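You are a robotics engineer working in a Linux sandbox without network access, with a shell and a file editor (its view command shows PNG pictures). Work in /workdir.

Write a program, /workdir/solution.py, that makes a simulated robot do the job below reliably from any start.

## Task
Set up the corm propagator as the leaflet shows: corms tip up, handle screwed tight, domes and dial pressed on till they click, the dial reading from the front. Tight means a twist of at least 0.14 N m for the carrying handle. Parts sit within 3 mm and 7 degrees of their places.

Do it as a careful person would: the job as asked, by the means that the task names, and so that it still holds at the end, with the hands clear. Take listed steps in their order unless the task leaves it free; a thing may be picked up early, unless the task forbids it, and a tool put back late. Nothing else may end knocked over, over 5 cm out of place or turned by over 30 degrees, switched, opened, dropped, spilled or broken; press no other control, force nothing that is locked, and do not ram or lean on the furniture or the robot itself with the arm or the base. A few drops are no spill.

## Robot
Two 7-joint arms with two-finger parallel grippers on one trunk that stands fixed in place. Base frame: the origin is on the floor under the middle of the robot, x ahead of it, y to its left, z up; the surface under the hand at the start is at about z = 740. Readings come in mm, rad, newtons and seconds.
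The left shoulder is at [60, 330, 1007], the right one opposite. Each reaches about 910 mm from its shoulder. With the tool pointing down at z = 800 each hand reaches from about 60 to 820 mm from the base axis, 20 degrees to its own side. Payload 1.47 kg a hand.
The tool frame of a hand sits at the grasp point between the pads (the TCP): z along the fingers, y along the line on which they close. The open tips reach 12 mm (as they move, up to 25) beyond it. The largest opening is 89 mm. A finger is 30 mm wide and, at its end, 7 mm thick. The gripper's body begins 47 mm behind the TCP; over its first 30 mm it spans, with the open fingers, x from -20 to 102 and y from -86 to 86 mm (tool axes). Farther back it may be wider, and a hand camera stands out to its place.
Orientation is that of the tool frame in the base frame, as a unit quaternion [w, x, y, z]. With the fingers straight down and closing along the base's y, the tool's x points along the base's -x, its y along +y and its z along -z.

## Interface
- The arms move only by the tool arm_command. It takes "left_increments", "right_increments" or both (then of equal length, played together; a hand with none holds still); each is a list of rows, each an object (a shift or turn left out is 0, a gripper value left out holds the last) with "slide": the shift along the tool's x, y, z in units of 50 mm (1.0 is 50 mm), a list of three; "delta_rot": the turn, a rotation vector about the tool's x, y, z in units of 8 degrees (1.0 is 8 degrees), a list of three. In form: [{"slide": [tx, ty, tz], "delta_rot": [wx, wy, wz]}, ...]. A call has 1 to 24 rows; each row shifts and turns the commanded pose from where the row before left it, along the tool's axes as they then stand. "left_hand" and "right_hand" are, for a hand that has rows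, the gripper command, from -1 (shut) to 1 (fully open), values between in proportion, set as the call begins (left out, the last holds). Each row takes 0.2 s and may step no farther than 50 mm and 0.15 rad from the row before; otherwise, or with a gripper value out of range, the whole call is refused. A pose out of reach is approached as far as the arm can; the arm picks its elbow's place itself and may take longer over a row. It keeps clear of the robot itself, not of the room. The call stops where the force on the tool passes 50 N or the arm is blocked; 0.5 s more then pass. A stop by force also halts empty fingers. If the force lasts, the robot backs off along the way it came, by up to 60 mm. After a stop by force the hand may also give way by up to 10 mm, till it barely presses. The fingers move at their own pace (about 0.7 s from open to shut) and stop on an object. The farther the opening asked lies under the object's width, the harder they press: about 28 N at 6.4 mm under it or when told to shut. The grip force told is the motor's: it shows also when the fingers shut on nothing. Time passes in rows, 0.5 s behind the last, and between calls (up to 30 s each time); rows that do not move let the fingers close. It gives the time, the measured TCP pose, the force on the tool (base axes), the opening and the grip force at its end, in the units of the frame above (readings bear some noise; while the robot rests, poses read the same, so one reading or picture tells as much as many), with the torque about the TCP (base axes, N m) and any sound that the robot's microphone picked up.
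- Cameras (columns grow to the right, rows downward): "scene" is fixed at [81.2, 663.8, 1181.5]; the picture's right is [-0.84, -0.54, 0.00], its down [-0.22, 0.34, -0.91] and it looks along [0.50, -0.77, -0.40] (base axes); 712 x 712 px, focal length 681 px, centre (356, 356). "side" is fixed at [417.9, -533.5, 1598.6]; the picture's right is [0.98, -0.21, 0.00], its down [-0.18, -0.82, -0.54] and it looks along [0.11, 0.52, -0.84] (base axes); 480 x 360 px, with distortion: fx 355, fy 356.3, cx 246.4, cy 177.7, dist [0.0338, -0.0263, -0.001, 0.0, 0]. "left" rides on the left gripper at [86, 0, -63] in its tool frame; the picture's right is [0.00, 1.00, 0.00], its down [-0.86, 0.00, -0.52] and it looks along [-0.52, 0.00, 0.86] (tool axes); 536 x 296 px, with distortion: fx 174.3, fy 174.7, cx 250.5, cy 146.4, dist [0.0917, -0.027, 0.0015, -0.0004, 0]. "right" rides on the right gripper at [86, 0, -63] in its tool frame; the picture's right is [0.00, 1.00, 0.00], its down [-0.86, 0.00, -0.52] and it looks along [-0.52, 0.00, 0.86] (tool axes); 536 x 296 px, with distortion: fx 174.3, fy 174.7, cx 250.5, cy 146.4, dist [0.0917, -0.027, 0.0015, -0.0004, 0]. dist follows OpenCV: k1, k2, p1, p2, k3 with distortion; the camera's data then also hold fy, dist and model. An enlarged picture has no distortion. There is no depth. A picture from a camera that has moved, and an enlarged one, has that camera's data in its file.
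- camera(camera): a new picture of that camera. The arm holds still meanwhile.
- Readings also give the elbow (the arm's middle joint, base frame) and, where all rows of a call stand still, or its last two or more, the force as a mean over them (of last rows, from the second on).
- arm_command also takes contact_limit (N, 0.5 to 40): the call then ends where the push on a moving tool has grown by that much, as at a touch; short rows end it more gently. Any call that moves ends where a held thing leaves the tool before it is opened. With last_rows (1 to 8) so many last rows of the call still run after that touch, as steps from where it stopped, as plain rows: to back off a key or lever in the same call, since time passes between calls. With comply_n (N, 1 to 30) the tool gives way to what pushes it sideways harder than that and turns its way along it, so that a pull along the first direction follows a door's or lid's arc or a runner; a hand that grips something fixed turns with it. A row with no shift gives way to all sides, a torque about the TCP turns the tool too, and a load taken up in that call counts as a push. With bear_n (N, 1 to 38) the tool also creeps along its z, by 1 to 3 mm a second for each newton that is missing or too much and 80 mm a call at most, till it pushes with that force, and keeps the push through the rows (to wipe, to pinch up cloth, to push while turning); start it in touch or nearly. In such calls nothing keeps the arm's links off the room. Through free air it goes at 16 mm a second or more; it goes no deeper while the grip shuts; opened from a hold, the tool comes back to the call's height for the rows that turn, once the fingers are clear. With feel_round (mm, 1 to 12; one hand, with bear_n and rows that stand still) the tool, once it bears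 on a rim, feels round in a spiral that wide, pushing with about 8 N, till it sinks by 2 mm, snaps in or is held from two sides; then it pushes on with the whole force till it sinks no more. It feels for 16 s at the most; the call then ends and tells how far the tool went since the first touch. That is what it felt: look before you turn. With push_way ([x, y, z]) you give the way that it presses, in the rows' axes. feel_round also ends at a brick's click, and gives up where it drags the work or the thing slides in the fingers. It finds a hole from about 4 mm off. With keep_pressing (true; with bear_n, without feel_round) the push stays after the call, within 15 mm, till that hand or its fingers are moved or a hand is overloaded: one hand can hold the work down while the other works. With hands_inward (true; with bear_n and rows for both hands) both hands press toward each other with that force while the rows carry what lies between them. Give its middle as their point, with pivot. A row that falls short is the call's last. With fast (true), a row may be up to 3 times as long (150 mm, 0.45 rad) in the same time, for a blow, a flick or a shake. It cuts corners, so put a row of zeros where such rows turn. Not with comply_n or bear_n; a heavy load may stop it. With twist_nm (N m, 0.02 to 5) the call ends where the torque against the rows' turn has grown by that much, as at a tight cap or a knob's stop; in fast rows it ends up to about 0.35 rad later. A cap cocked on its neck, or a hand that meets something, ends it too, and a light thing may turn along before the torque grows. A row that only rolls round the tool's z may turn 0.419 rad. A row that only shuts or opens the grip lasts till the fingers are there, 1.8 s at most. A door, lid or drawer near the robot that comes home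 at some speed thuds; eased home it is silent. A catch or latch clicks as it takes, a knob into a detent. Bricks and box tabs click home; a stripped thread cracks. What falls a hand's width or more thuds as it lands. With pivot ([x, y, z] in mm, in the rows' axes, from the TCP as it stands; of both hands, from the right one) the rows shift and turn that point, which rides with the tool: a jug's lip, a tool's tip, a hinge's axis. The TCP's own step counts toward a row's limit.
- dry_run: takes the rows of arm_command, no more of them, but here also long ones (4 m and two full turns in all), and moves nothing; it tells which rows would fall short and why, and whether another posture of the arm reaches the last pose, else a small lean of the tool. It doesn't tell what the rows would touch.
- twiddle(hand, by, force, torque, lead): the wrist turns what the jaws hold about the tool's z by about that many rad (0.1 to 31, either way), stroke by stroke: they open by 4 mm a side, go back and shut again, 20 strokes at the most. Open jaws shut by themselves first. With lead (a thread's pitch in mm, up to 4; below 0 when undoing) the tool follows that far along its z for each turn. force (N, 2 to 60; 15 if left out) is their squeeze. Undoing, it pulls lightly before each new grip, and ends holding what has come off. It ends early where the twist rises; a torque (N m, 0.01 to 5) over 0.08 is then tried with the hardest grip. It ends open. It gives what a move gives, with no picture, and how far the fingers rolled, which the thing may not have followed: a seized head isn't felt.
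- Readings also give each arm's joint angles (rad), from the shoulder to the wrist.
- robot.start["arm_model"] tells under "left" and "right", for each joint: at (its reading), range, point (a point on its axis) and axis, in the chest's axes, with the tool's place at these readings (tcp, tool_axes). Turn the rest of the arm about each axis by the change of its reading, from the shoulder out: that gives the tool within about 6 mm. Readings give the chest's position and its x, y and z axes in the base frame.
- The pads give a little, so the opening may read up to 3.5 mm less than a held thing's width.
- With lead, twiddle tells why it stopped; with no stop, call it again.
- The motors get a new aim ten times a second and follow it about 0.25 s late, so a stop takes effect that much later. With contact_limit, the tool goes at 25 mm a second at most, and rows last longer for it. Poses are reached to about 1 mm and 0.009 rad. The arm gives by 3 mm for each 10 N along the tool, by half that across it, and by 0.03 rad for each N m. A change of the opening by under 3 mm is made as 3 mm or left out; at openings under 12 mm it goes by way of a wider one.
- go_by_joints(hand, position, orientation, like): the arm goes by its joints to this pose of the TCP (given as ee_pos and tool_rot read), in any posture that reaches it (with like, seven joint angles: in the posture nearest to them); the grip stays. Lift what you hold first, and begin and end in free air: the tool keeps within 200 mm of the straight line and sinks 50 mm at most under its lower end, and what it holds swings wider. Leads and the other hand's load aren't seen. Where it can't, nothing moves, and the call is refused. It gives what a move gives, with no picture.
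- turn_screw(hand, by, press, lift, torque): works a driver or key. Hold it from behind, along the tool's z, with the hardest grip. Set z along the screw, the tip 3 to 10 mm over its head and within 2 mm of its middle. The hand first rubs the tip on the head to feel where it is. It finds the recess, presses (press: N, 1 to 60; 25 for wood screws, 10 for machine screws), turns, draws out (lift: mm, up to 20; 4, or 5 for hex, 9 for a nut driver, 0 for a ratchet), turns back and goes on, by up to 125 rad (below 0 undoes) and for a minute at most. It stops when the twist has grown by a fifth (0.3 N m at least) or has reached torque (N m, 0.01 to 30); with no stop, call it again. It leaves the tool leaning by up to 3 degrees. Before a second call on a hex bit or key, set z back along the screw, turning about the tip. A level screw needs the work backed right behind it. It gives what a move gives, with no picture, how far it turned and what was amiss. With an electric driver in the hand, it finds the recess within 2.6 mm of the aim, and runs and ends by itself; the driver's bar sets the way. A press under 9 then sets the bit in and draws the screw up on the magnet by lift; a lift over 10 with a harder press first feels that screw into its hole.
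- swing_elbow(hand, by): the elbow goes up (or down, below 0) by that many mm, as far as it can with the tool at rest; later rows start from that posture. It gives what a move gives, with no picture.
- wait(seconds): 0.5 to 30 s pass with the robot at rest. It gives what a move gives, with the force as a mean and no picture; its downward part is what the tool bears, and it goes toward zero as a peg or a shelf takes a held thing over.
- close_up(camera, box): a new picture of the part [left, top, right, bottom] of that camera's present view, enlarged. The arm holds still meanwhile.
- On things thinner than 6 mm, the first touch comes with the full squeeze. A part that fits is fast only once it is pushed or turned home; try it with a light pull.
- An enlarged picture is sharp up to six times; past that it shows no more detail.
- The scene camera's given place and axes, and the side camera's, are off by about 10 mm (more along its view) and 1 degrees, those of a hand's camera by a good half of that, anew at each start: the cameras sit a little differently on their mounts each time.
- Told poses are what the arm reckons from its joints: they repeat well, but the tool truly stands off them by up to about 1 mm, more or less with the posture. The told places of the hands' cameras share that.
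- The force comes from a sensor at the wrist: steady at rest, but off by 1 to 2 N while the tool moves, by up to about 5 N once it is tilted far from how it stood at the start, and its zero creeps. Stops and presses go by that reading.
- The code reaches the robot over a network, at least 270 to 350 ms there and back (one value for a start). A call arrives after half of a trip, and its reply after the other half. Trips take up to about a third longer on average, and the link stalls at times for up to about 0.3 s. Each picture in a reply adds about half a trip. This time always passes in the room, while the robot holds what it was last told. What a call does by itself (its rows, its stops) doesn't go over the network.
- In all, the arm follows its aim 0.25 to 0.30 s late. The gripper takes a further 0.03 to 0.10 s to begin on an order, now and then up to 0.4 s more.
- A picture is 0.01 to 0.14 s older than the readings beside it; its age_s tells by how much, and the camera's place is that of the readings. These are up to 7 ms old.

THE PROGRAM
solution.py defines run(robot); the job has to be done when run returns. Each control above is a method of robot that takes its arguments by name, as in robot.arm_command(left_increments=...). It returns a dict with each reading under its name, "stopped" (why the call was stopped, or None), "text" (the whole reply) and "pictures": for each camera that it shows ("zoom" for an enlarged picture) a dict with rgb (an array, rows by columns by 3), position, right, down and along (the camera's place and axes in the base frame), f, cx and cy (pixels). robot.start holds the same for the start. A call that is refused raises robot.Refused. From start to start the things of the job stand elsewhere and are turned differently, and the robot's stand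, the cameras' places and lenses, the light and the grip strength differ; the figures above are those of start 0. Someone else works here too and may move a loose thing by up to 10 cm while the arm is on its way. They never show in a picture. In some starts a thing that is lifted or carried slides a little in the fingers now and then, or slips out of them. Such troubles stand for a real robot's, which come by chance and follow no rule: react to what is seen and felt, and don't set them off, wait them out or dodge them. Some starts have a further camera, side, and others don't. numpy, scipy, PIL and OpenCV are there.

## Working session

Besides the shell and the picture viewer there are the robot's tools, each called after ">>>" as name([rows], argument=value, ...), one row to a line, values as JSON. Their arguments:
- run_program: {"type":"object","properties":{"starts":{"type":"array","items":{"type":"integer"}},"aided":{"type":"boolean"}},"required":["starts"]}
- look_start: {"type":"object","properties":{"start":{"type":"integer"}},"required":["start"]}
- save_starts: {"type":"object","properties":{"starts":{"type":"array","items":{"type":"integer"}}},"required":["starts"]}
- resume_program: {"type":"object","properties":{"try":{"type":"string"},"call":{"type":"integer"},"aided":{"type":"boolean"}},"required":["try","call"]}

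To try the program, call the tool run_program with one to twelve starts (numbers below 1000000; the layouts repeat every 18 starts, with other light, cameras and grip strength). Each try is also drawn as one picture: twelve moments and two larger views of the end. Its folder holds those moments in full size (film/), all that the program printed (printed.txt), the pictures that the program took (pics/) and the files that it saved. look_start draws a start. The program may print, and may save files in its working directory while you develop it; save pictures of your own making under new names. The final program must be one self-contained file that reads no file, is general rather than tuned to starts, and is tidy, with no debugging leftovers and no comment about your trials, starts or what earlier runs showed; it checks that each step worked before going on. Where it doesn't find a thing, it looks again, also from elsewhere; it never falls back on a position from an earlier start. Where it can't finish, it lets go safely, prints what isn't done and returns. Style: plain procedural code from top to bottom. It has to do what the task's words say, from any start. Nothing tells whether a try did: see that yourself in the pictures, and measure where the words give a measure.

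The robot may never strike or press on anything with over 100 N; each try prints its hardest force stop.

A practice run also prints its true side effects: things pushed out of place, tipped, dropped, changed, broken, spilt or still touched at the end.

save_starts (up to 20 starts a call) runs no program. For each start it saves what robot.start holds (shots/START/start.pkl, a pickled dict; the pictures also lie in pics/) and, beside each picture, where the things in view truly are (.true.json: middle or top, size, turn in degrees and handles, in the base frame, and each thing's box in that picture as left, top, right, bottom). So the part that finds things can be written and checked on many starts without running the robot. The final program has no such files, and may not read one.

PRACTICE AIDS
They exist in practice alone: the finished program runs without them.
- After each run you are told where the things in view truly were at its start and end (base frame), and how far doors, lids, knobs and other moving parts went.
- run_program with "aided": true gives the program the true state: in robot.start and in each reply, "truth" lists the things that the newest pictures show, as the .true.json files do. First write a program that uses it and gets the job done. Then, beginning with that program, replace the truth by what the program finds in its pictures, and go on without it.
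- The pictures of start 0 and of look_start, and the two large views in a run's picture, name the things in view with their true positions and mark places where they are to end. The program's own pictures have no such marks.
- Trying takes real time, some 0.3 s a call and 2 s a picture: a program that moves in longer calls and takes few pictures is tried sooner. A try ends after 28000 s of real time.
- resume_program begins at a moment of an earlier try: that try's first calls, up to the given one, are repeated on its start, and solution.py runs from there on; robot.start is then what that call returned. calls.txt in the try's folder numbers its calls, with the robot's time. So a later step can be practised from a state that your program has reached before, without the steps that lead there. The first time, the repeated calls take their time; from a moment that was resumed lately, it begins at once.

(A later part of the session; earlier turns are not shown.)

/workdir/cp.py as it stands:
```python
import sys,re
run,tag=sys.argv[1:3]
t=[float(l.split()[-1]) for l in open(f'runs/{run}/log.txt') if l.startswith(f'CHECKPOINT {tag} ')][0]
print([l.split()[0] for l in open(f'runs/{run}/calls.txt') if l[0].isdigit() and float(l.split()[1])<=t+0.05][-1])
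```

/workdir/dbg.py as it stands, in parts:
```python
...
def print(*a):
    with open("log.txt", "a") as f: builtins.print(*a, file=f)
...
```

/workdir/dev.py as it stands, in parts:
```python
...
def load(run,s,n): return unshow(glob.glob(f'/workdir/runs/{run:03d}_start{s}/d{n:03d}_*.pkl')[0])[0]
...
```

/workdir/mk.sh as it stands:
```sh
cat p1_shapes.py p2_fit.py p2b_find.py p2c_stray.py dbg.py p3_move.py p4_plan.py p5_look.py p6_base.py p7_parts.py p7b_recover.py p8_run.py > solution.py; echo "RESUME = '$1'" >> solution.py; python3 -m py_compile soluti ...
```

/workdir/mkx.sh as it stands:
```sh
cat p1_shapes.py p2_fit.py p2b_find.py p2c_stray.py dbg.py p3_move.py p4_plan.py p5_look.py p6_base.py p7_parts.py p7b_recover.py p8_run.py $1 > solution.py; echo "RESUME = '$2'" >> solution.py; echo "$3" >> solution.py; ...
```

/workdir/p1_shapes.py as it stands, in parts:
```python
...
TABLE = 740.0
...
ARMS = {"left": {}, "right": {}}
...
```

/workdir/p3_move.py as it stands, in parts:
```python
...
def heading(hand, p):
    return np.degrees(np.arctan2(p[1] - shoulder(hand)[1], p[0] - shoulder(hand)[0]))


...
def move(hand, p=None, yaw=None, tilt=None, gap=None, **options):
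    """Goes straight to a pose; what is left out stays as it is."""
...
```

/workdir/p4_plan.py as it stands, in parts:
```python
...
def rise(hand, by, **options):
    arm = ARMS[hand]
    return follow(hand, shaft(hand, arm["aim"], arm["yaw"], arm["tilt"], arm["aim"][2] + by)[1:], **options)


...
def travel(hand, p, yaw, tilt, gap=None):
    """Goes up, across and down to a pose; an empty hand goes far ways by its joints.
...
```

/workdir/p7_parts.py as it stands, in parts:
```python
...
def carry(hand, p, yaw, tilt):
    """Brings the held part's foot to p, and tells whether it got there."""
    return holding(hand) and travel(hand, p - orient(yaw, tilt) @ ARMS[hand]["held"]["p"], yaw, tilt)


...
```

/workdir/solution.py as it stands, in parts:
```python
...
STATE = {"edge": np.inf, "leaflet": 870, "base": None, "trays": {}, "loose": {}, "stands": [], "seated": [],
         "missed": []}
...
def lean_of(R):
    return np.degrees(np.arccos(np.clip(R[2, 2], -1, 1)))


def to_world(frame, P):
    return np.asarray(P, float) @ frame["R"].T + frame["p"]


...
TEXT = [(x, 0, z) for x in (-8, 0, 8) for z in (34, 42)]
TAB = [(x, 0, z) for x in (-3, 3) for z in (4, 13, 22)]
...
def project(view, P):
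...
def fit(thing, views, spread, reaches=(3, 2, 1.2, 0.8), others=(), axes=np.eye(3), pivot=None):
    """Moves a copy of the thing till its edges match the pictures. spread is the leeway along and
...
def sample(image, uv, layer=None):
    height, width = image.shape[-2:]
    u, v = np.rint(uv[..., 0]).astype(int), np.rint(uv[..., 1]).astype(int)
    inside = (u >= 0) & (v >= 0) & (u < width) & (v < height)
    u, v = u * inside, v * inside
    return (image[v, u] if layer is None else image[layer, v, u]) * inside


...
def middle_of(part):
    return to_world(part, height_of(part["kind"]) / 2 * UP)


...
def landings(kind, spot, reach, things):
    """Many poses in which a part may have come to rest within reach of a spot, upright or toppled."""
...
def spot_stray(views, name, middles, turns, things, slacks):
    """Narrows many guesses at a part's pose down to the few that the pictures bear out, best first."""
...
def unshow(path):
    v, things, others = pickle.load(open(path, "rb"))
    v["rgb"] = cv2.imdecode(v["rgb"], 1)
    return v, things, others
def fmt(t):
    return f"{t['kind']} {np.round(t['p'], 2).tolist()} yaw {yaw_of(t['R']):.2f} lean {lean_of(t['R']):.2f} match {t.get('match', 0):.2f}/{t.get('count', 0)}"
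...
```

```bash
cd /workdir && grep -E "^(=====|wide|close|stray plan|RETRY|LOST|PUT|DONE|put down|carried|see base|near|refind|Stopped|All)|lower|STUCK|bumped" runs/061_start1011/log.txt | cut -c1-210 | head -90
```

```text
refind base [578.22, -49.37, 739.37] yaw -91.22 lean 0.00 match 0.49/1450
===== black label [-100.  -42.   16.] 2327.8
wide [([552.0, 88.0, 756.0], 76, 0.23, 0.59), ([566.0, 91.0, 755.0], 106, 0.22, 0.55), ([570.0, 91.0, 755.0], 102, 0.22, 0.55)]
close label [523.03, 88.65, 757.38] yaw -97.00 lean 96.86 match 0.48/287 score 0.27 
close label [554.66, 81.13, 755.18] yaw -123.89 lean 80.59 match 0.38/339 score 0.15 
wide [([549.0, 91.0, 765.0], 120, 0.26, 0.61), ([551.0, 92.0, 766.0], 118, 0.27, 0.6), ([552.0, 92.0, 767.0], 123, 0.27, 0.56)]
close label [566.57, 80.69, 772.29] yaw -135.25 lean 110.62 match 0.47/376 score 0.16 
close label [503.39, 87.66, 759.4] yaw -96.10 lean 97.63 match 0.39/303 score 0.17 
wide [([583.0, -228.0, 754.0], 76, 0.23, 0.76), ([600.0, -230.0, 753.0], 98, 0.24, 0.73), ([600.0, -229.0, 753.0], 99, 0.23, 0.74)]
close label [614.54, -234.42, 746.5] yaw -156.11 lean 70.86 match 0.62/398 score 0.10 
close label [580.99, -235.09, 745.65] yaw -20.70 lean 69.17 match 0.62/392 score 0.10 
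wide [([590.0, -382.0, 744.0], 77, 0.78, 0.77), ([589.0, -381.0, 748.0], 78, 0.74, 0.77), ([591.0, -381.0, 746.0], 68, 0.7, 0.61)]
close label [615.51, -382.85, 747.38] yaw 88.01 lean 92.02 match 0.84/236 score 0.74 
stray plan {'p': [607.8, -382.6, 769.0], 'width': 12.0, 'gap': 21.0, 'way': 'side', 'yaw': 178.0, 'tilt': -2.0, 'slant': 90.0, 'spare': 4, 'skew': 0.0, 'hand': 'right', 'merit': 11.5}
===== black label [-100.  -42.   16.] 2692.9
wide [([576.0, -304.0, 746.0], 83, 0.46, 0.85), ([574.0, -305.0, 749.0], 68, 0.41, 0.8), ([574.0, -304.0, 750.0], 74, 0.39, 0.74)]
close label [560.25, -323.39, 745.62] yaw 139.59 lean 90.00 match 0.96/310 score 0.55 
stray plan {'p': [560.2, -323.4, 767.5], 'width': 12.0, 'gap': 21.0, 'way': 'side', 'yaw': 239.6, 'tilt': -0.0, 'slant': -90.0, 'spare': 4, 'skew': 0.2, 'hand': 'right', 'merit': 6.8}
close label [565.58, -125.69, 947.6] yaw 179.49 lean 0.07 match 0.83/317 score 0.30 
stray plan {'way': 'top', 'p': [564.1, -125.6, 1009.7], 'yaw': 179.5, 'tilt': -20.0, 'slant': -20, 'spin': -0.0, 'width': 2.9, 'gap': 15.9, 'spare': 1, 'skew': 0.0, 'goal_yaw': -97.7, 'hand': 'left', 'merit': 1
see base [590.11, -47.05, 740.13] yaw -97.54 lean 0.00 match 0.84/267 moved [0.  2.4 1.1]
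carried label [562.35, 55.82, 785.78] yaw -97.65 lean 0.23 match 1.00/5  [ 0.3 -0.   0.5] 
near base [589.9, -47.22, 740.05] yaw -97.54 lean 0.00 match 0.90/47 off [-0.2 -0.2 -0.1] 
   lower [ 0.1 -0.4  2.9] 2847.7 [560.9, 56.3, 821.4] e [0.0, 0.0, 0.0] yaw 262.4 F [0.1, -1.8, 0.7] T [-0.03, -0.17, -0.04] gap 2.9 24.4 j3,7 -0.539 2.009 stopped in row 16 (left hand): the force on the tool c
   lower [ 0.  -0.3  0.2] 2850.0 [561.4, 56.3, 818.7] e [0.0, 0.0, 0.0] yaw 262.4 F [-0.9, -1.5, 1.7] T [0.01, -0.15, -0.05] gap 2.9 24.6 j3,7 -0.532 2.004 stopped in row 8 (left hand): the force on the tool ch
DONE black label label [561.65, 57.8, 755.85] yaw -97.51 lean 0.65 match 1.00/98 off [ 0.1  0.2 -0.3] twist -0.0 True 
===== white label [100.  42.  16.] 2855.2
see base [590.38, -48.03, 739.39] yaw -97.56 lean 0.00 match 0.81/394 moved [ 0.3 -1.  -0.7]
carried label [618.01, -151.71, 787.49] yaw -97.54 lean 0.78 match 0.91/42  [-0.5  0.2 -0.5] 
near base [590.46, -48.04, 739.28] yaw -97.56 lean 0.00 match 0.94/57 off [ 0.1 -0.  -0.1] 
   lower [0.2 0.3 0. ] 2914.3 [619.6, -152.2, 814.4] e [0.0, 0.0, 0.0] yaw -97.5 F [-0.6, 3.1, 1.5] T [-0.49, -0.07, -0.04] gap 2.9 25.2 j3,7 0.08 -1.098 stopped in row 19 (right hand): the force on the tool ch
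DONE white label label [619.55, -151.84, 755.28] yaw -97.50 lean 4.70 match 0.96/77 off [ 0.7  0.8 -0.1] twist -0.1 True 
===== white label [100. -42.  16.] 2919.4
see base [589.64, -48.52, 739.31] yaw -97.53 lean 0.00 match 0.75/464 moved [-0.7 -0.5 -0.1]
carried label [535.02, -141.55, 787.0] yaw -97.22 lean 1.11 match 0.97/44  [ 0.5  0.3 -0.2] 
near base [589.56, -48.44, 739.28] yaw -97.53 lean 0.00 match 0.90/35 off [-0.1  0.1 -0. ] 
   lower [ 0.6  0.5 -0.2] 2968.2 [535.5, -141.5, 814.4] e [0.0, 0.0, 0.0] yaw -97.7 F [-0.8, 3.2, 2.0] T [-0.49, -0.11, -0.06] gap 2.9 25.3 j3,7 -0.016 -1.068 stopped in row 19 (right hand): the force on the to
DONE white label label [536.04, -142.04, 755.3] yaw -97.61 lean 0.60 match 1.00/80 off [ 1.1  0.1 -0. ] twist 0.1 True 
refind base [590.45, -48.47, 739.12] yaw -97.54 lean 0.00 match 0.73/1707
All parts are fitted.
```

```bash
cd /workdir && cat > x52.py <<'E'
def dev_drop(hand, seat, yaw):
    if not PLACES: return
    x, y, away = PLACES.pop(0)
    arm = ARMS[hand]
    print("to", carry(hand, np.array([x, y, TABLE + 22.0]), heading(hand, np.array([x, y, 0])) + 20, 0))
    move(hand, gap=30); rise(hand, 60); move(hand, gap=0)
    held = arm.pop("held"); travel(hand, np.array(away, float), arm["yaw"], 0); arm["held"] = held
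    print("FORCED DROP")
E
sh mkx.sh x52.py 059_start1011/cp_14.pkl "SEED=1; STOP=16; PLACES=[(452,150,(640,160,960))]"; python3 cp.py 059_start1011 14
```

```text
497
```

>>> resume_program(try="059_start1011", call=497, aided=false)

```text
start 1011: the program ran to its end; ended at 1819 s after 349 calls; force stops 0; side effects: none; picture: runs/062_start1011/film.png
truly, at the start (base frame, mm): propagator base middle [627.0, -72.0, 756.0], turned 98.0 degrees; green cup middle [613.0, 276.0, 762.0], turned -82.0 degrees; dark corm middle [518.0, 295.0, 761.0], turned -82.0 degrees; black corm label middle [510.0, -285.0, 769.0], turned -90.0 degrees; green cup middle [643.0, 146.0, 762.0], turned -57.0 degrees; pale corm middle [525.0, 244.0, 761.0], turned -82.0 degrees; white corm label middle [553.0, -285.0, 769.0], turned -90.0 degrees; green cup middle [696.0, 288.0, 762.0], turned -82.0 degrees; dark corm middle [540.0, 141.0, 761.0], turned -82.0 degrees; black corm label middle [510.0, -350.0, 769.0], turned -90.0 degrees; green cup middle [708.0, 199.0, 762.0], turned -82.0 degrees; pale corm middle [533.0, 193.0, 761.0], turned -82.0 degrees; white corm label middle [553.0, -350.0, 769.0], turned -90.0 degrees; clear dome middle [632.0, -333.0, 770.0], turned 8.0 degrees; clear dome middle [627.0, -405.0, 770.0], turned -90.0 degrees; clear dome middle [710.0, -315.0, 770.0], turned -90.0 degrees
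truly, at the end (base frame, mm): propagator base middle [562.0, -49.0, 756.0], turned -91.0 degrees; green cup middle [619.0, -4.0, 774.0], turned 128.0 degrees; dark corm middle [535.0, -2.0, 798.0], turned -63.0 degrees; black corm label middle [510.0, -285.0, 769.0], turned -90.0 degrees; green cup middle [619.0, -94.0, 774.0], turned -17.0 degrees; pale corm middle [535.0, -93.0, 798.0], turned -86.0 degrees; white corm label middle [553.0, -285.0, 769.0], turned -90.0 degrees; green cup middle [535.0, -93.0, 774.0], turned -53.0 degrees; dark corm middle [619.0, -5.0, 798.0], turned 157.0 degrees; black corm label middle [479.0, 141.0, 755.0], turned 98.0 degrees; green cup middle [536.0, -2.0, 774.0], turned -113.0 degrees; pale corm middle [619.0, -94.0, 798.0], turned 37.0 degrees; white corm label middle [553.0, -350.0, 769.0], turned -90.0 degrees; clear dome middle [619.0, -4.0, 812.0], turned 37.0 degrees; clear dome middle [536.0, -2.0, 812.0], turned -63.0 degrees; clear dome middle [619.0, -94.0, 812.0], turned -70.0 degrees
```

```bash
cd /workdir && grep -E "^(=====|to |FORCED|wide|close|stray plan|RETRY|LOST|PUT|DONE|put down|refind|Stopped|All)|STUCK|bumped" runs/062_start1011/log.txt | cut -c1-210 | head -60
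```

```text
===== black label [-100.   42.   16.] 1070.6
to True
FORCED DROP
LOST black label [452. 151. 821.]
===== black label [-100.   42.   16.] 1127.4
wide [([466.0, 156.0, 754.0], 62, 0.31, 0.61), ([467.0, 157.0, 750.0], 82, 0.33, 0.58), ([468.0, 158.0, 750.0], 76, 0.32, 0.59)]
close label [464.25, 175.92, 745.53] yaw 9.71 lean 83.90 match 0.40/408 score 0.19 
close label [458.27, 15.4, 743.94] yaw 121.46 lean 59.24 match 0.33/378 score 0.15 
wide [([536.0, 89.0, 760.0], 58, 0.24, 0.58), ([512.0, 85.0, 762.0], 68, 0.24, 0.56), ([510.0, 88.0, 759.0], 59, 0.24, 0.54)]
close label [563.53, 80.58, 768.38] yaw -88.14 lean 95.95 match 0.33/425 score 0.17 
close label [551.83, 78.0, 777.96] yaw -121.34 lean 119.68 match 0.40/377 score 0.12 
wide [([573.0, -230.0, 753.0], 72, 0.24, 0.72), ([573.0, -230.0, 753.0], 70, 0.23, 0.72), ([610.0, -231.0, 752.0], 88, 0.23, 0.7)]
close label [590.46, -233.85, 751.23] yaw -128.59 lean 80.43 match 0.56/374 score 0.10 
close label [638.02, -234.4, 747.24] yaw -152.43 lean 72.35 match 0.57/380 score 0.09 
wide [([522.0, -345.0, 759.0], 118, 0.13, 0.54), ([521.0, -344.0, 760.0], 121, 0.13, 0.53), ([514.0, -284.0, 768.0], 12, 0.09, 0.62)]
close label [536.24, -332.85, 778.43] yaw -82.60 lean 129.88 match 0.26/341 score 0.08 
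wide [([466.0, 156.0, 747.0], 87, 0.27, 0.62), ([479.0, 148.0, 755.0], 114, 0.28, 0.56), ([463.0, 160.0, 752.0], 75, 0.3, 0.51)]
close label [461.95, 174.13, 760.12] yaw -174.74 lean 109.43 match 0.47/390 score 0.17 
close label [469.41, 109.58, 761.53] yaw 4.08 lean 110.02 match 0.48/393 score 0.21 
wide [([525.0, -229.0, 753.0], 71, 0.28, 0.76), ([526.0, -231.0, 753.0], 73, 0.27, 0.74), ([461.0, -41.0, 753.0], 67, 0.28, 0.61)]
close label [549.31, -234.64, 747.16] yaw -161.85 lean 72.00 match 0.58/384 score 0.09 
close label [459.56, -6.12, 754.68] yaw 20.03 lean 87.16 match 0.40/382 score 0.15 
wide [([523.0, -347.0, 752.0], 93, 0.16, 0.6), ([524.0, -346.0, 749.0], 99, 0.14, 0.57), ([512.0, -349.0, 770.0], 152, 0.1, 0.56)]
close label [547.43, -343.73, 750.32] yaw 101.09 lean 91.94 match 0.24/314 score 0.08 
close label [533.77, -350.13, 780.58] yaw 98.92 lean 141.97 match 0.28/273 score 0.07 
close label [464.21, 184.23, 753.02] yaw 161.76 lean 84.02 match 0.33/389 score 0.14 
close label [458.59, 22.8, 743.84] yaw -58.68 lean 56.12 match 0.33/378 score 0.15 
close label [514.46, -284.51, 741.72] yaw 80.22 lean 5.37 match 0.58/130 score 0.07 
close label [468.47, -405.92, 746.54] yaw 113.57 lean 69.78 match 0.46/403 score 0.06 
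Stopped: a black label has gone astray and wasn't found
```

```bash
cd /workdir && ls runs/062_start1011/*.jpg | sed 's/.*\///' | tr '\n' ' ' | cut -c1-900; python3 - <<'E'
import cv2,glob,numpy as np
fs=sorted(glob.glob('runs/062_start1011/d*.jpg'))
sel=[f for f in fs if 'wide' in f][:3]+[f for f in fs if 'close' in f][:3]
w=[f for f in fs if 'wide' in f][12:15]; i=fs.index(w[-1]); sel+=w+fs[i+1:i+4]
ims=[cv2.resize(cv2.imread(f),(536,296),interpolation=cv2.INTER_AREA) for f in sel]
cv2.imwrite('v/s.png',np.vstack([np.hstack(ims[i:i+3]) for i in range(0,12,3)]))
E
cat p2b_find.py
```

```text
d001_survey.jpg d002_hover.jpg d003_survey.jpg d004_wide.jpg d005_wide.jpg d006_wide.jpg d007_close.jpg d008_close.jpg d009_close.jpg d010_close.jpg d011_close.jpg d012_close.jpg d013_wide.jpg d014_wide.jpg d015_wide.jpg d016_close.jpg d017_close.jpg d018_close.jpg d019_close.jpg d020_close.jpg d021_close.jpg d022_wide.jpg d023_wide.jpg d024_wide.jpg d025_close.jpg d026_close.jpg d027_close.jpg d028_close.jpg d029_close.jpg d030_close.jpg d031_wide.jpg d032_wide.jpg d033_wide.jpg d034_close.jpg d035_close.jpg d036_close.jpg d037_wide.jpg d038_wide.jpg d039_wide.jpg d040_close.jpg d041_close.jpg d042_close.jpg d043_close.jpg d044_close.jpg d045_close.jpg d046_wide.jpg d047_wide.jpg d048_wide.jpg d049_close.jpg d050_close.jpg d051_close.jpg d052_close.jpg d053_close.jpg d054_close.jpg d055_wide.jpg d056_wide.jpg d057_wide.jpg d058_close.jpg d059_close.jpg d060_close.jpg d061_close.jpg d062


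# ---------------------------------------------------------------- finding things
def ramp(value, low, high):
    return np.clip((value - low) / (high - low), 0, 1)


def evidence(view, slack):
    """Pictures that tell how clear an edge of each of eight directions is within 'slack' pixels,
    and how well each pixel fits a few colours."""
    rgb = cv2.GaussianBlur(view["rgb"].astype(np.float32), (0, 0), 0.8)
    image = cv2.GaussianBlur(np.log(rgb + 12), (0, 0), max(0.7, slack / 3))
    dv, du = np.gradient(image, axis=(0, 1))
    across = [np.sqrt(((du * np.cos(a) + dv * np.sin(a)) ** 2).mean(2)) for a in np.arange(8) * np.pi / 8]
    kernel = cv2.getStructuringElement(cv2.MORPH_ELLIPSE, (2 * round(slack) + 1,) * 2)
    edges = []
    for k in range(8):
        clear = ramp((across[k] - 1.5 * across[k - 4]) * max(1.5, slack / 2), 0.01, 0.06).astype(np.float32)
        edges.append((cv2.dilate(clear, kernel) + cv2.GaussianBlur(clear, (0, 0), slack / 2)) / 2)
    red, green, blue = np.moveaxis((rgb + 1) / view["white"], 2, 0)
    light = np.maximum(red, np.maximum(green, blue))
    light /= np.median(light)
    around = cv2.medianBlur(np.clip(100 * light, 1, 255).astype(np.uint8), 2 * round(view["f"] / 10) + 1)
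    detail = np.abs(np.log(light / cv2.GaussianBlur(light, (0, 0), view["f"] / 120)))
    tint = np.stack([np.log(red / green), np.log(green / blue)], -1)
    colours = {"green": ramp(green / np.maximum(red, blue), 0.96, 1.12),
               "pale": ramp(np.linalg.norm(tint, axis=-1), 0.32, 0.2) * ramp(light, 0.7, 0.95),
               "glassy": ramp(tint[..., 0], -0.03, -0.07) * ramp(tint[..., 1], 0.05, 0) * ramp(light, 0.65, 0.85),
               "dark": ramp(light, 0.75, 0.5),
               "black": ramp(light, 0.8, 0.6) * ramp(100 * light / around, 0.9, 0.7),
               "lettered": ramp(cv2.GaussianBlur(detail, (0, 0), view["f"] / 120), 0.04, 0.1),
               "wood": ramp(tint[..., 1], 0.08, 0.17) * ramp(tint[..., 0], -0.06, 0.03),
               "gold": ndimage.maximum_filter(ramp(tint[..., 1], 0.35, 0.55), round(view["f"] / 16)),
               "brown": ramp(np.linalg.norm(tint - (0.15, 0.1), axis=-1), 0.14, 0.07),
               "purple": ramp(tint[..., 1], -0.15, -0.28)}
    return np.array(edges), colours


def sample(image, uv, layer=None):
    height, width = image.shape[-2:]
    u, v = np.rint(uv[..., 0]).astype(int), np.rint(uv[..., 1]).astype(int)
    inside = (u >= 0) & (v >= 0) & (u < width) & (v < height)
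    u, v = u * inside, v * inside
    return (image[v, u] if layer is None else image[layer, v, u]) * inside


def edge_score(view, edges, P, directions):
    """How well each set of edge samples lies on edges of the picture."""
    uv = project(view, P)
    way = project(view, P + directions) - uv
    layer = np.rint(np.arctan2(-way[..., 0], way[..., 1]) * 8 / np.pi).astype(int) % 8
    return sample(edges, uv, layer).mean(1)


def search(view, name, middle, half, step, turns, count):
    """The best few places for a thing on a grid round 'middle', going by its edges and colours."""
    kind = name.split()[-1]
    edges, colours = evidence(view, max(1.0, 0.6 * step * view["f"] / np.linalg.norm(view["p"] - middle)))
    xs, ys = (np.arange(-h, h + 1, step) for h in half)
    grid = middle + np.stack(np.broadcast_arrays(xs[:, None], ys[None], 0.0), -1).reshape(-1, 3)
    facing = np.zeros(len(grid))
    if kind in PROFILES:
        facing = np.angle(((grid - view["p"]) @ (1, 1j, 0)) / ((middle - view["p"]) @ (1, 1j, 0)))
    spin = Rot.from_rotvec(facing[:, None] * UP).as_matrix().transpose(0, 2, 1)
    scores = []
    for R in turns:
        thing = {"kind": kind, "p": middle, "R": R, "rough": True}
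        E = visible_edges(dict(view, hands=[]), thing, [], clip=False)
        E = E[::max(1, len(E) // 70)]
        score = edge_score(view, edges, grid[:, None] + (E[:, :3] - middle) @ spin, E[:, 3:6] @ spin)
        for colour, wanted, P in MARKS[name]:
            share = sample(colours[colour], project(view, grid[:, None] + np.dot(P, R.T) @ spin)).mean(1)
            score *= 0.2 + 0.8 * (share if wanted else 1 - share)
        scores.append(score)
    best, which = np.max(scores, 0), np.argmax(scores, 0)
    found = []
    for _ in range(count):
        i = best.argmax()
        found.append({"name": name, "kind": kind, "p": grid[i], "R": turns[which[i]], "score": best[i]})
        best = best * (np.linalg.norm(grid - grid[i], axis=1) > 20)
    return found


def read_dial(view, dial):
    """The dial, turned as its red needle shows, unless an earlier look showed the needle more clearly.
    The needle stands 46.5 degrees to the right of the face's top."""
    angles = np.arange(0, 360, 2.0)
    spokes = np.array([[turn(a) @ (r, 0, 17.4) for r in np.arange(3, 10.5, 0.5)] for a in angles])
    uv = project(view, to_world(dial, spokes))
    red, green, blue = (sample(view["rgb"][..., k], uv) / view["white"][k] + 1 for k in range(3))
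    redness = np.log(2 * red / (green + blue)).mean(1)
    redness = np.maximum(redness - (np.median(redness) + redness.max()) / 2, 0)
    if redness.max() < dial.get("needle", 0):
        return dial
    needle = np.degrees(np.angle(redness @ np.exp(1j * np.radians(angles))))
    return dict(dial, R=dial["R"] @ turn(needle - 43.5), needle=redness.max())


def table_edge(view, tray):
    """The x of the table's front edge: the first clear change of colour before the tray."""
    front = to_world(tray, [(-TRAY[0], -TRAY[1], 0), (-TRAY[0], TRAY[1], 0)])[:, 0].min()
    xs = front - np.arange(10, 80.0)
    strip = np.stack(np.broadcast_arrays(xs[:, None], tray["p"][1] + np.arange(-100, 100, 4), TABLE), -1)
    uv = project(view, strip)
    colour = np.log(np.median([sample(view["rgb"][..., k], uv) for k in range(3)], 2) + 5.0)
    tint = ndimage.gaussian_filter1d(colour - colour.mean(0), 2, order=1)
    change = np.linalg.norm(tint, axis=0) * in_picture(view, uv).all(1)
    return xs[change.argmax()] if change.max() > 0.012 else front - 20
```

View /workdir/v/s.png

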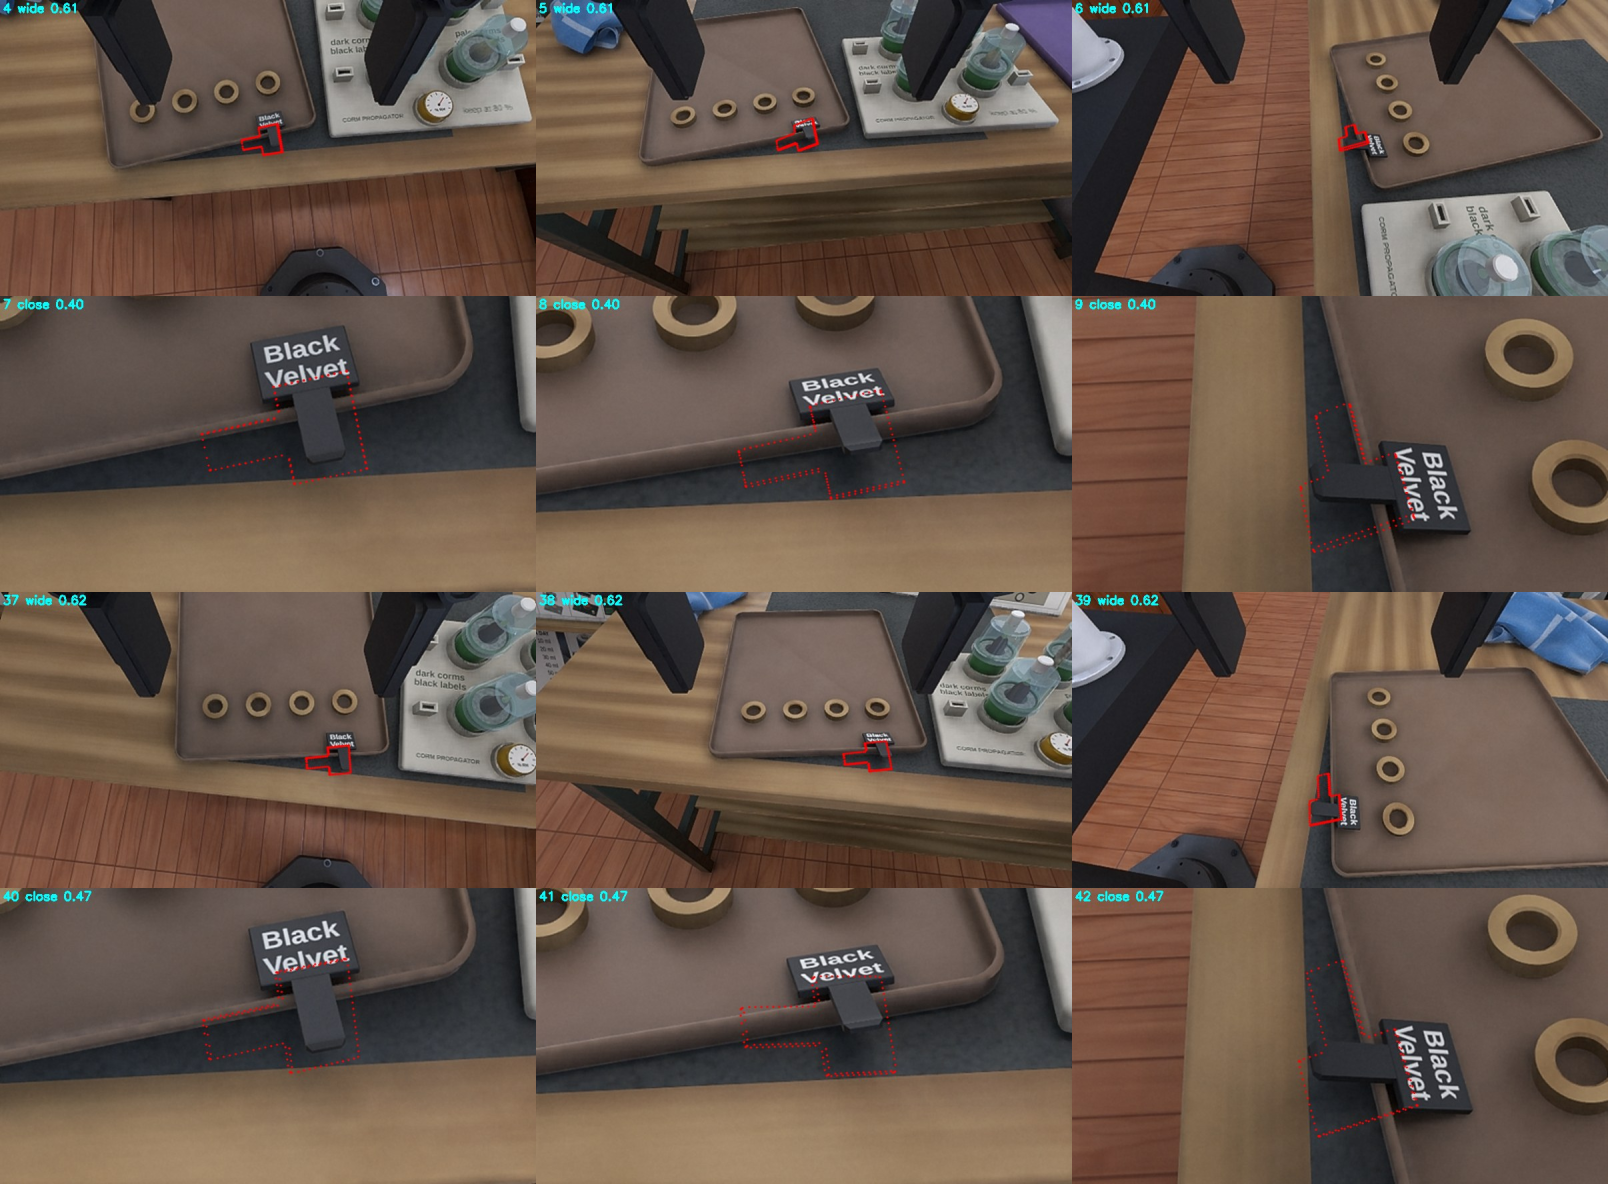

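```bash
cd /workdir && sh mk.sh && cp solution.py /tmp/w/ && cat > /tmp/w/t22.py <<'E'
import glob,time,sys
exec(open('solution.py').read())
import builtins; print=builtins.print
STATE["leaflet"]=800
from multiprocessing import Pool
def one(a):
    first,seed=a
    global RANDOM
    RANDOM=np.random.default_rng(seed)
    vs=[unshow(glob.glob(f'runs/062_start1011/d{first+k:03d}_*.pkl')[0])[0] for k in range(3)]
    for v in vs: v.pop("known",None)
    world,guess=vs[0]["world"],vs[0]["guess"]; t=time.time()
    poses=landings("label",middle_of(guess),50,world)
    out=spot_stray(vs,"black label",*poses,world,(3.5,2.5,1.5,1))
    return "%d %d %.1fs "%(first,seed,time.time()-t)+" | ".join("%s lean %.0f s%.2f m%.2f"%(middle_of(g).round(),lean_of(g["R"]),g["score"],g["match"]) for g in out[:3])
for r in Pool(4).map(one,[(f,s) for f in (7,40,43,16,25,28) for s in (0,1)]): print(r)
E
cd /tmp/w && OMP_NUM_THREADS=1 python3 t22.py
```

```text
7 0 11.4s [479. 141. 755.] lean 112 s0.22 m0.82 | [471. 132. 756.] lean 84 s0.18 m0.49 | [466. 156. 751.] lean 98 s0.19 m0.45
7 1 10.8s [468. 147. 757.] lean 82 s0.18 m0.38 | [469. 127. 757.] lean 106 s0.19 m0.35 | [469. 126. 756.] lean 105 s0.18 m0.35
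40 0 11.4s [470. 132. 757.] lean 87 s0.19 m0.47 | [470. 132. 758.] lean 88 s0.18 m0.45 | [467. 157. 748.] lean 94 s0.21 m0.39
40 1 10.9s [478. 140. 745.] lean 90 s0.20 m0.54 | [471. 131. 745.] lean 97 s0.23 m0.44 | [471. 128. 753.] lean 104 s0.19 m0.40
43 0 11.3s [470. 134. 753.] lean 83 s0.20 m0.38 | [467. 150. 758.] lean 64 s0.19 m0.36 | [471. 125. 747.] lean 79 s0.16 m0.39
43 1 11.3s [470. 126. 752.] lean 107 s0.18 m0.44 | [468. 151. 747.] lean 85 s0.22 m0.39 | [471. 127. 750.] lean 106 s0.17 m0.43
16 0 12.2s [536.  79. 755.] lean 60 s0.16 m0.38 | [509.  79. 757.] lean 87 s0.16 m0.37 | [532.  79. 756.] lean 65 s0.18 m0.32
16 1 12.4s [508.  79. 759.] lean 97 s0.18 m0.39 | [510.  79. 756.] lean 97 s0.19 m0.34 | [533.  79. 756.] lean 86 s0.17 m0.31
25 0 11.7s [ 558. -233.  754.] lean 65 s0.11 m0.60 | [ 601. -234.  752.] lean 68 s0.11 m0.61 | [ 574. -233.  754.] lean 77 s0.11 m0.58
25 1 11.8s [ 588. -233.  753.] lean 73 s0.11 m0.60 | [ 598. -233.  755.] lean 72 s0.11 m0.60 | [ 578. -233.  754.] lean 64 s0.11 m0.60
28 0 10.8s [ 597. -233.  753.] lean 66 s0.11 m0.63 | [ 632. -233.  753.] lean 68 s0.11 m0.62 | [ 588. -233.  754.] lean 68 s0.10 m0.61
28 1 10.6s [ 596. -233.  754.] lean 68 s0.11 m0.61 | [ 631. -233.  754.] lean 76 s0.10 m0.59 | [ 598. -233.  753.] lean 71 s0.10 m0.58
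```

```bash
cd /tmp/w && cat > t23.py <<'E'
import glob,time,sys,os
exec(open('solution.py').read())
import builtins; print=builtins.print
cases=[]
for r in sorted(glob.glob('runs/0*')):
    if not os.path.exists(r+'/log.txt'): continue
    L=open(r+'/log.txt').read()
    if 'close label' not in L: continue
    fs=sorted(glob.glob(r+'/d*_close.pkl')); ws=sorted(glob.glob(r+'/d*_wide.pkl'))
    for i in range(0,len(fs)-2,3):
        try: v,(p,),_=unshow(fs[i])
        except Exception as e: continue
        if p["kind"]=="label" and p["match"]>0.72 and "world" in v:
            n=int(os.path.basename(fs[i])[1:4]); w=[x for x in ws if n-10<int(os.path.basename(x)[1:4])<n][-3:]
            cases.append((fs[i:i+3],w,p)); print(fs[i][5:],p["name"],middle_of(p).round(),"lean %.0f s%.2f m%.2f"%(lean_of(p["R"]),p["score"],p["match"]),len(w))
pickle.dump(cases,open('cases.pkl','wb'))
E
python3 t23.py
```

```text
040_start38/d024_close.pkl black label [618. -76. 761.] lean 89 s0.33 m0.85 3
040_start38/d030_close.pkl black label [ 615. -298.  746.] lean 92 s0.89 m0.91 3
040_start38/d047_close.pkl white label [ 579. -141.  755.] lean 111 s0.93 m0.93 3
040_start38/d050_close.pkl white label [542. -76. 963.] lean 1 s0.23 m0.97 3
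040_start38/d061_close.pkl black label [478.  67. 774.] lean 90 s0.29 m0.77 3
040_start38/d064_close.pkl black label [542. -75. 961.] lean 10 s0.46 m0.84 3
040_start38/d075_close.pkl white label [ 477. -174.  755.] lean 90 s0.64 m0.96 3
040_start38/d081_close.pkl white label [549. 366. 746.] lean 90 s0.86 m0.82 3
040_start38/d084_close.pkl white label [541.  79. 962.] lean 1 s0.19 m1.00 3
047_start55/d118_close.pkl white label [ 454. -199.  769.] lean 2 s0.11 m0.96 3
060_start1011/d003_close.pkl black label [630.  49. 780.] lean 3 s0.31 m0.82 0
060_start1011/d009_close.pkl black label [631.  49. 781.] lean 2 s0.28 m0.93 3
061_start1011/d033_close.pkl black label [ 591. -382.  746.] lean 92 s0.74 m0.84 3
061_start1011/d039_close.pkl black label [ 576. -304.  746.] lean 90 s0.55 m0.96 3
061_start1011/d042_close.pkl black label [ 566. -126.  973.] lean 0 s0.30 m0.83 3
```

```bash
cd /tmp/w && cat > t24.py <<'E'
import glob,time,sys,os
exec(open('solution.py').read())
import builtins; print=builtins.print
STATE["leaflet"]=800
cases=[c for c in pickle.load(open('cases.pkl','rb')) if c[2]["name"]=="black label"]
def fl(first): return [glob.glob(f'runs/062_start1011/d{first+k:03d}_*.pkl')[0] for k in range(3)]
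vs=[unshow(f)[0] for f in fl(7)]; world=vs[0]["world"]
for v in vs: v.pop("known",None)
true_=spot_stray(vs,"black label",*landings("label",middle_of(vs[0]["guess"]),50,world),world,(3.5,2.5,1.5,1))[0]
true_=fit(true_,vs,(3,3,3,8,8,8),(2.5,1.5,1,0.8),world,true_["R"],middle_of(true_)); print(fmt(true_))
cases+=[(fl(7),fl(4),true_),(fl(40),fl(37),true_)]
pickle.dump(cases,open('cases2.pkl','wb'))
ph=[(fl(f),[],unshow(fl(f)[0])[1][0]) for f in (7,10,16,19,25,28,34,40,43)]+[([],fl(f),unshow(fl(f)[0])[1][0]) for f in (4,13,22,31,37,46,55)]
def cues(f,p):
    v=unshow(f)[0]
    rgb = cv2.GaussianBlur(v["rgb"].astype(np.float32), (0, 0), 0.8)
    light=((rgb+1)/v["white"]).max(2); light/=np.median(light)
    detail=cv2.GaussianBlur(np.abs(np.log(light / cv2.GaussianBlur(light, (0, 0), v["f"] / 120))),(0,0),v["f"]/120)
    around = cv2.medianBlur(np.clip(100 * light, 1, 255).astype(np.uint8), 2 * round(v["f"] / 10) + 1)/100
    t=project(v,to_world(p,TEXT)); b=project(v,to_world(p,TAB))
    return "d%.2f/%.2f l%.2f a%.2f"%(sample(detail,t).mean(),sample(detail,t).min(),sample(light,b).mean(),sample(light/around,b).mean())
for tag,cs in (("TRUE",cases),("PHANTOM",ph)):
    for c,w,p in cs:
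        print(tag,(c or w)[0][5:22],middle_of(p).round()," ".join(cues(f,p) for f in c)," || "," ".join(cues(f,p) for f in w))
E
python3 t24.py
```

```text
label [456.46, 137.75, 764.62] yaw 97.79 lean 113.48 match 0.90/392
TRUE 040_start38/d024_ [618. -76. 761.] d0.42/0.39 l0.38 a0.38 d0.30/0.27 l0.64 a0.66 d0.44/0.39 l1.16 a1.01  ||  d0.21/0.20 l0.45 a0.45 d0.18/0.17 l0.60 a0.58 d0.00/0.00 l0.00 a0.00
TRUE 040_start38/d030_ [ 615. -298.  746.] d0.39/0.37 l0.44 a0.45 d0.31/0.30 l0.51 a0.53 d0.52/0.48 l0.31 a0.32  ||  d0.19/0.17 l0.55 a0.46 d0.17/0.16 l0.60 a0.54 d0.24/0.23 l0.38 a0.37
TRUE 040_start38/d061_ [478.  67. 774.] d0.19/0.17 l0.47 a0.46 d0.38/0.36 l0.40 a0.37 d0.26/0.20 l0.45 a0.41  ||  d0.08/0.07 l0.58 a0.54 d0.16/0.15 l0.39 a0.35 d0.16/0.14 l0.68 a0.63
TRUE 040_start38/d064_ [542. -75. 961.] d0.54/0.50 l0.15 a0.17 d0.57/0.52 l0.18 a0.21 d0.44/0.39 l0.32 a0.45  ||  d0.00/0.00 l0.00 a0.00 d0.00/0.00 l0.00 a0.00 d0.00/0.00 l0.00 a0.00
TRUE 060_start1011/d00 [630.  49. 780.] d0.47/0.45 l0.55 a0.59 d0.47/0.43 l0.51 a0.56 d0.39/0.37 l0.73 a0.53  ||  
TRUE 060_start1011/d00 [631.  49. 781.] d0.50/0.49 l0.58 a0.48 d0.51/0.47 l0.57 a0.59 d0.24/0.14 l1.02 a0.67  ||  d0.29/0.23 l0.44 a0.46 d0.30/0.26 l0.58 a0.66 d0.18/0.16 l1.17 a1.06
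TRUE 061_start1011/d03 [ 591. -382.  746.] d0.37/0.34 l0.43 a0.45 d0.29/0.09 l0.44 a0.43 d0.44/0.40 l0.34 a0.35  ||  d0.17/0.16 l0.49 a0.47 d0.12/0.07 l0.52 a0.47 d0.18/0.16 l0.34 a0.36
TRUE 061_start1011/d03 [ 576. -304.  746.] d0.38/0.36 l0.49 a0.51 d0.20/0.11 l0.69 a0.72 d0.44/0.40 l0.37 a0.43  ||  d0.17/0.16 l0.47 a0.51 d0.10/0.06 l0.80 a0.80 d0.16/0.16 l0.36 a0.46
TRUE 061_start1011/d04 [ 566. -126.  973.] d0.49/0.39 l0.24 a0.30 d0.37/0.35 l0.28 a0.27 d0.24/0.19 l0.45 a0.73  ||  d0.00/0.00 l0.00 a0.00 d0.00/0.00 l0.00 a0.00 d0.00/0.00 l0.61 a1.03
TRUE 062_start1011/d00 [479. 141. 755.] d0.37/0.35 l0.72 a0.91 d0.34/0.31 l0.69 a0.88 d0.42/0.39 l0.53 a0.70  ||  d0.22/0.20 l0.62 a0.89 d0.19/0.15 l0.87 a0.84 d0.25/0.23 l0.49 a0.64
TRUE 062_start1011/d04 [479. 141. 755.] d0.36/0.35 l0.74 a0.94 d0.34/0.29 l0.68 a0.88 d0.42/0.39 l0.53 a0.70  ||  d0.24/0.22 l0.59 a0.79 d0.21/0.18 l0.68 a0.84 d0.21/0.19 l0.51 a0.89
PHANTOM 062_start1011/d00 [468. 151. 748.] d0.12/0.09 l0.40 a0.44 d0.13/0.06 l0.41 a0.43 d0.18/0.04 l0.41 a0.46  ||  
PHANTOM 062_start1011/d01 [457.  37. 757.] d0.17/0.13 l0.40 a0.39 d0.14/0.04 l0.41 a0.39 d0.14/0.09 l0.41 a0.44  ||  
PHANTOM 062_start1011/d01 [539.  79. 766.] d0.12/0.05 l0.46 a0.58 d0.11/0.04 l0.46 a0.54 d0.13/0.09 l0.38 a0.40  ||  
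PHANTOM 062_start1011/d01 [531.  82. 766.] d0.13/0.04 l0.53 a0.59 d0.12/0.03 l0.48 a0.54 d0.18/0.14 l0.42 a0.46  ||  
PHANTOM 062_start1011/d02 [ 566. -233.  755.] d0.09/0.06 l0.64 a0.66 d0.14/0.13 l0.54 a0.54 d0.10/0.05 l0.66 a0.69  ||  
PHANTOM 062_start1011/d02 [ 614. -233.  755.] d0.08/0.05 l0.67 a0.74 d0.13/0.12 l0.55 a0.57 d0.09/0.03 l0.54 a0.55  ||  
PHANTOM 062_start1011/d03 [ 520. -343.  762.] d0.26/0.14 l0.75 a0.78 d0.22/0.14 l0.60 a0.61 d0.23/0.12 l0.57 a0.65  ||  
PHANTOM 062_start1011/d04 [467. 151. 752.] d0.12/0.08 l0.41 a0.45 d0.12/0.05 l0.49 a0.55 d0.19/0.03 l0.44 a0.48  ||  
PHANTOM 062_start1011/d04 [470. 133. 753.] d0.19/0.07 l0.41 a0.53 d0.17/0.05 l0.46 a0.68 d0.14/0.06 l0.37 a0.57  ||  
PHANTOM 062_start1011/d00 [466. 156. 754.]   ||  d0.13/0.05 l0.39 a0.51 d0.16/0.09 l0.50 a0.43 d0.10/0.06 l0.38 a0.43
PHANTOM 062_start1011/d01 [536.  89. 760.]   ||  d0.13/0.03 l0.47 a0.54 d0.12/0.02 l0.44 a0.61 d0.05/0.01 l0.46 a0.67
PHANTOM 062_start1011/d02 [ 573. -230.  753.]   ||  d0.13/0.08 l0.58 a0.54 d0.09/0.06 l0.51 a0.49 d0.08/0.04 l0.49 a0.47
PHANTOM 062_start1011/d03 [ 522. -345.  759.]   ||  d0.15/0.10 l0.83 a0.84 d0.12/0.09 l0.55 a0.70 d0.11/0.08 l0.54 a0.61
PHANTOM 062_start1011/d03 [466. 156. 747.]   ||  d0.14/0.06 l0.42 a0.50 d0.11/0.04 l0.44 a0.43 d0.05/0.02 l0.40 a0.55
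PHANTOM 062_start1011/d04 [ 525. -229.  753.]   ||  d0.10/0.08 l0.54 a0.53 d0.10/0.08 l0.58 a0.51 d0.09/0.05 l0.56 a0.49
PHANTOM 062_start1011/d05 [ 523. -347.  752.]   ||  d0.12/0.09 l0.57 a0.60 d0.12/0.11 l0.59 a0.54 d0.12/0.10 l0.60 a0.71
```

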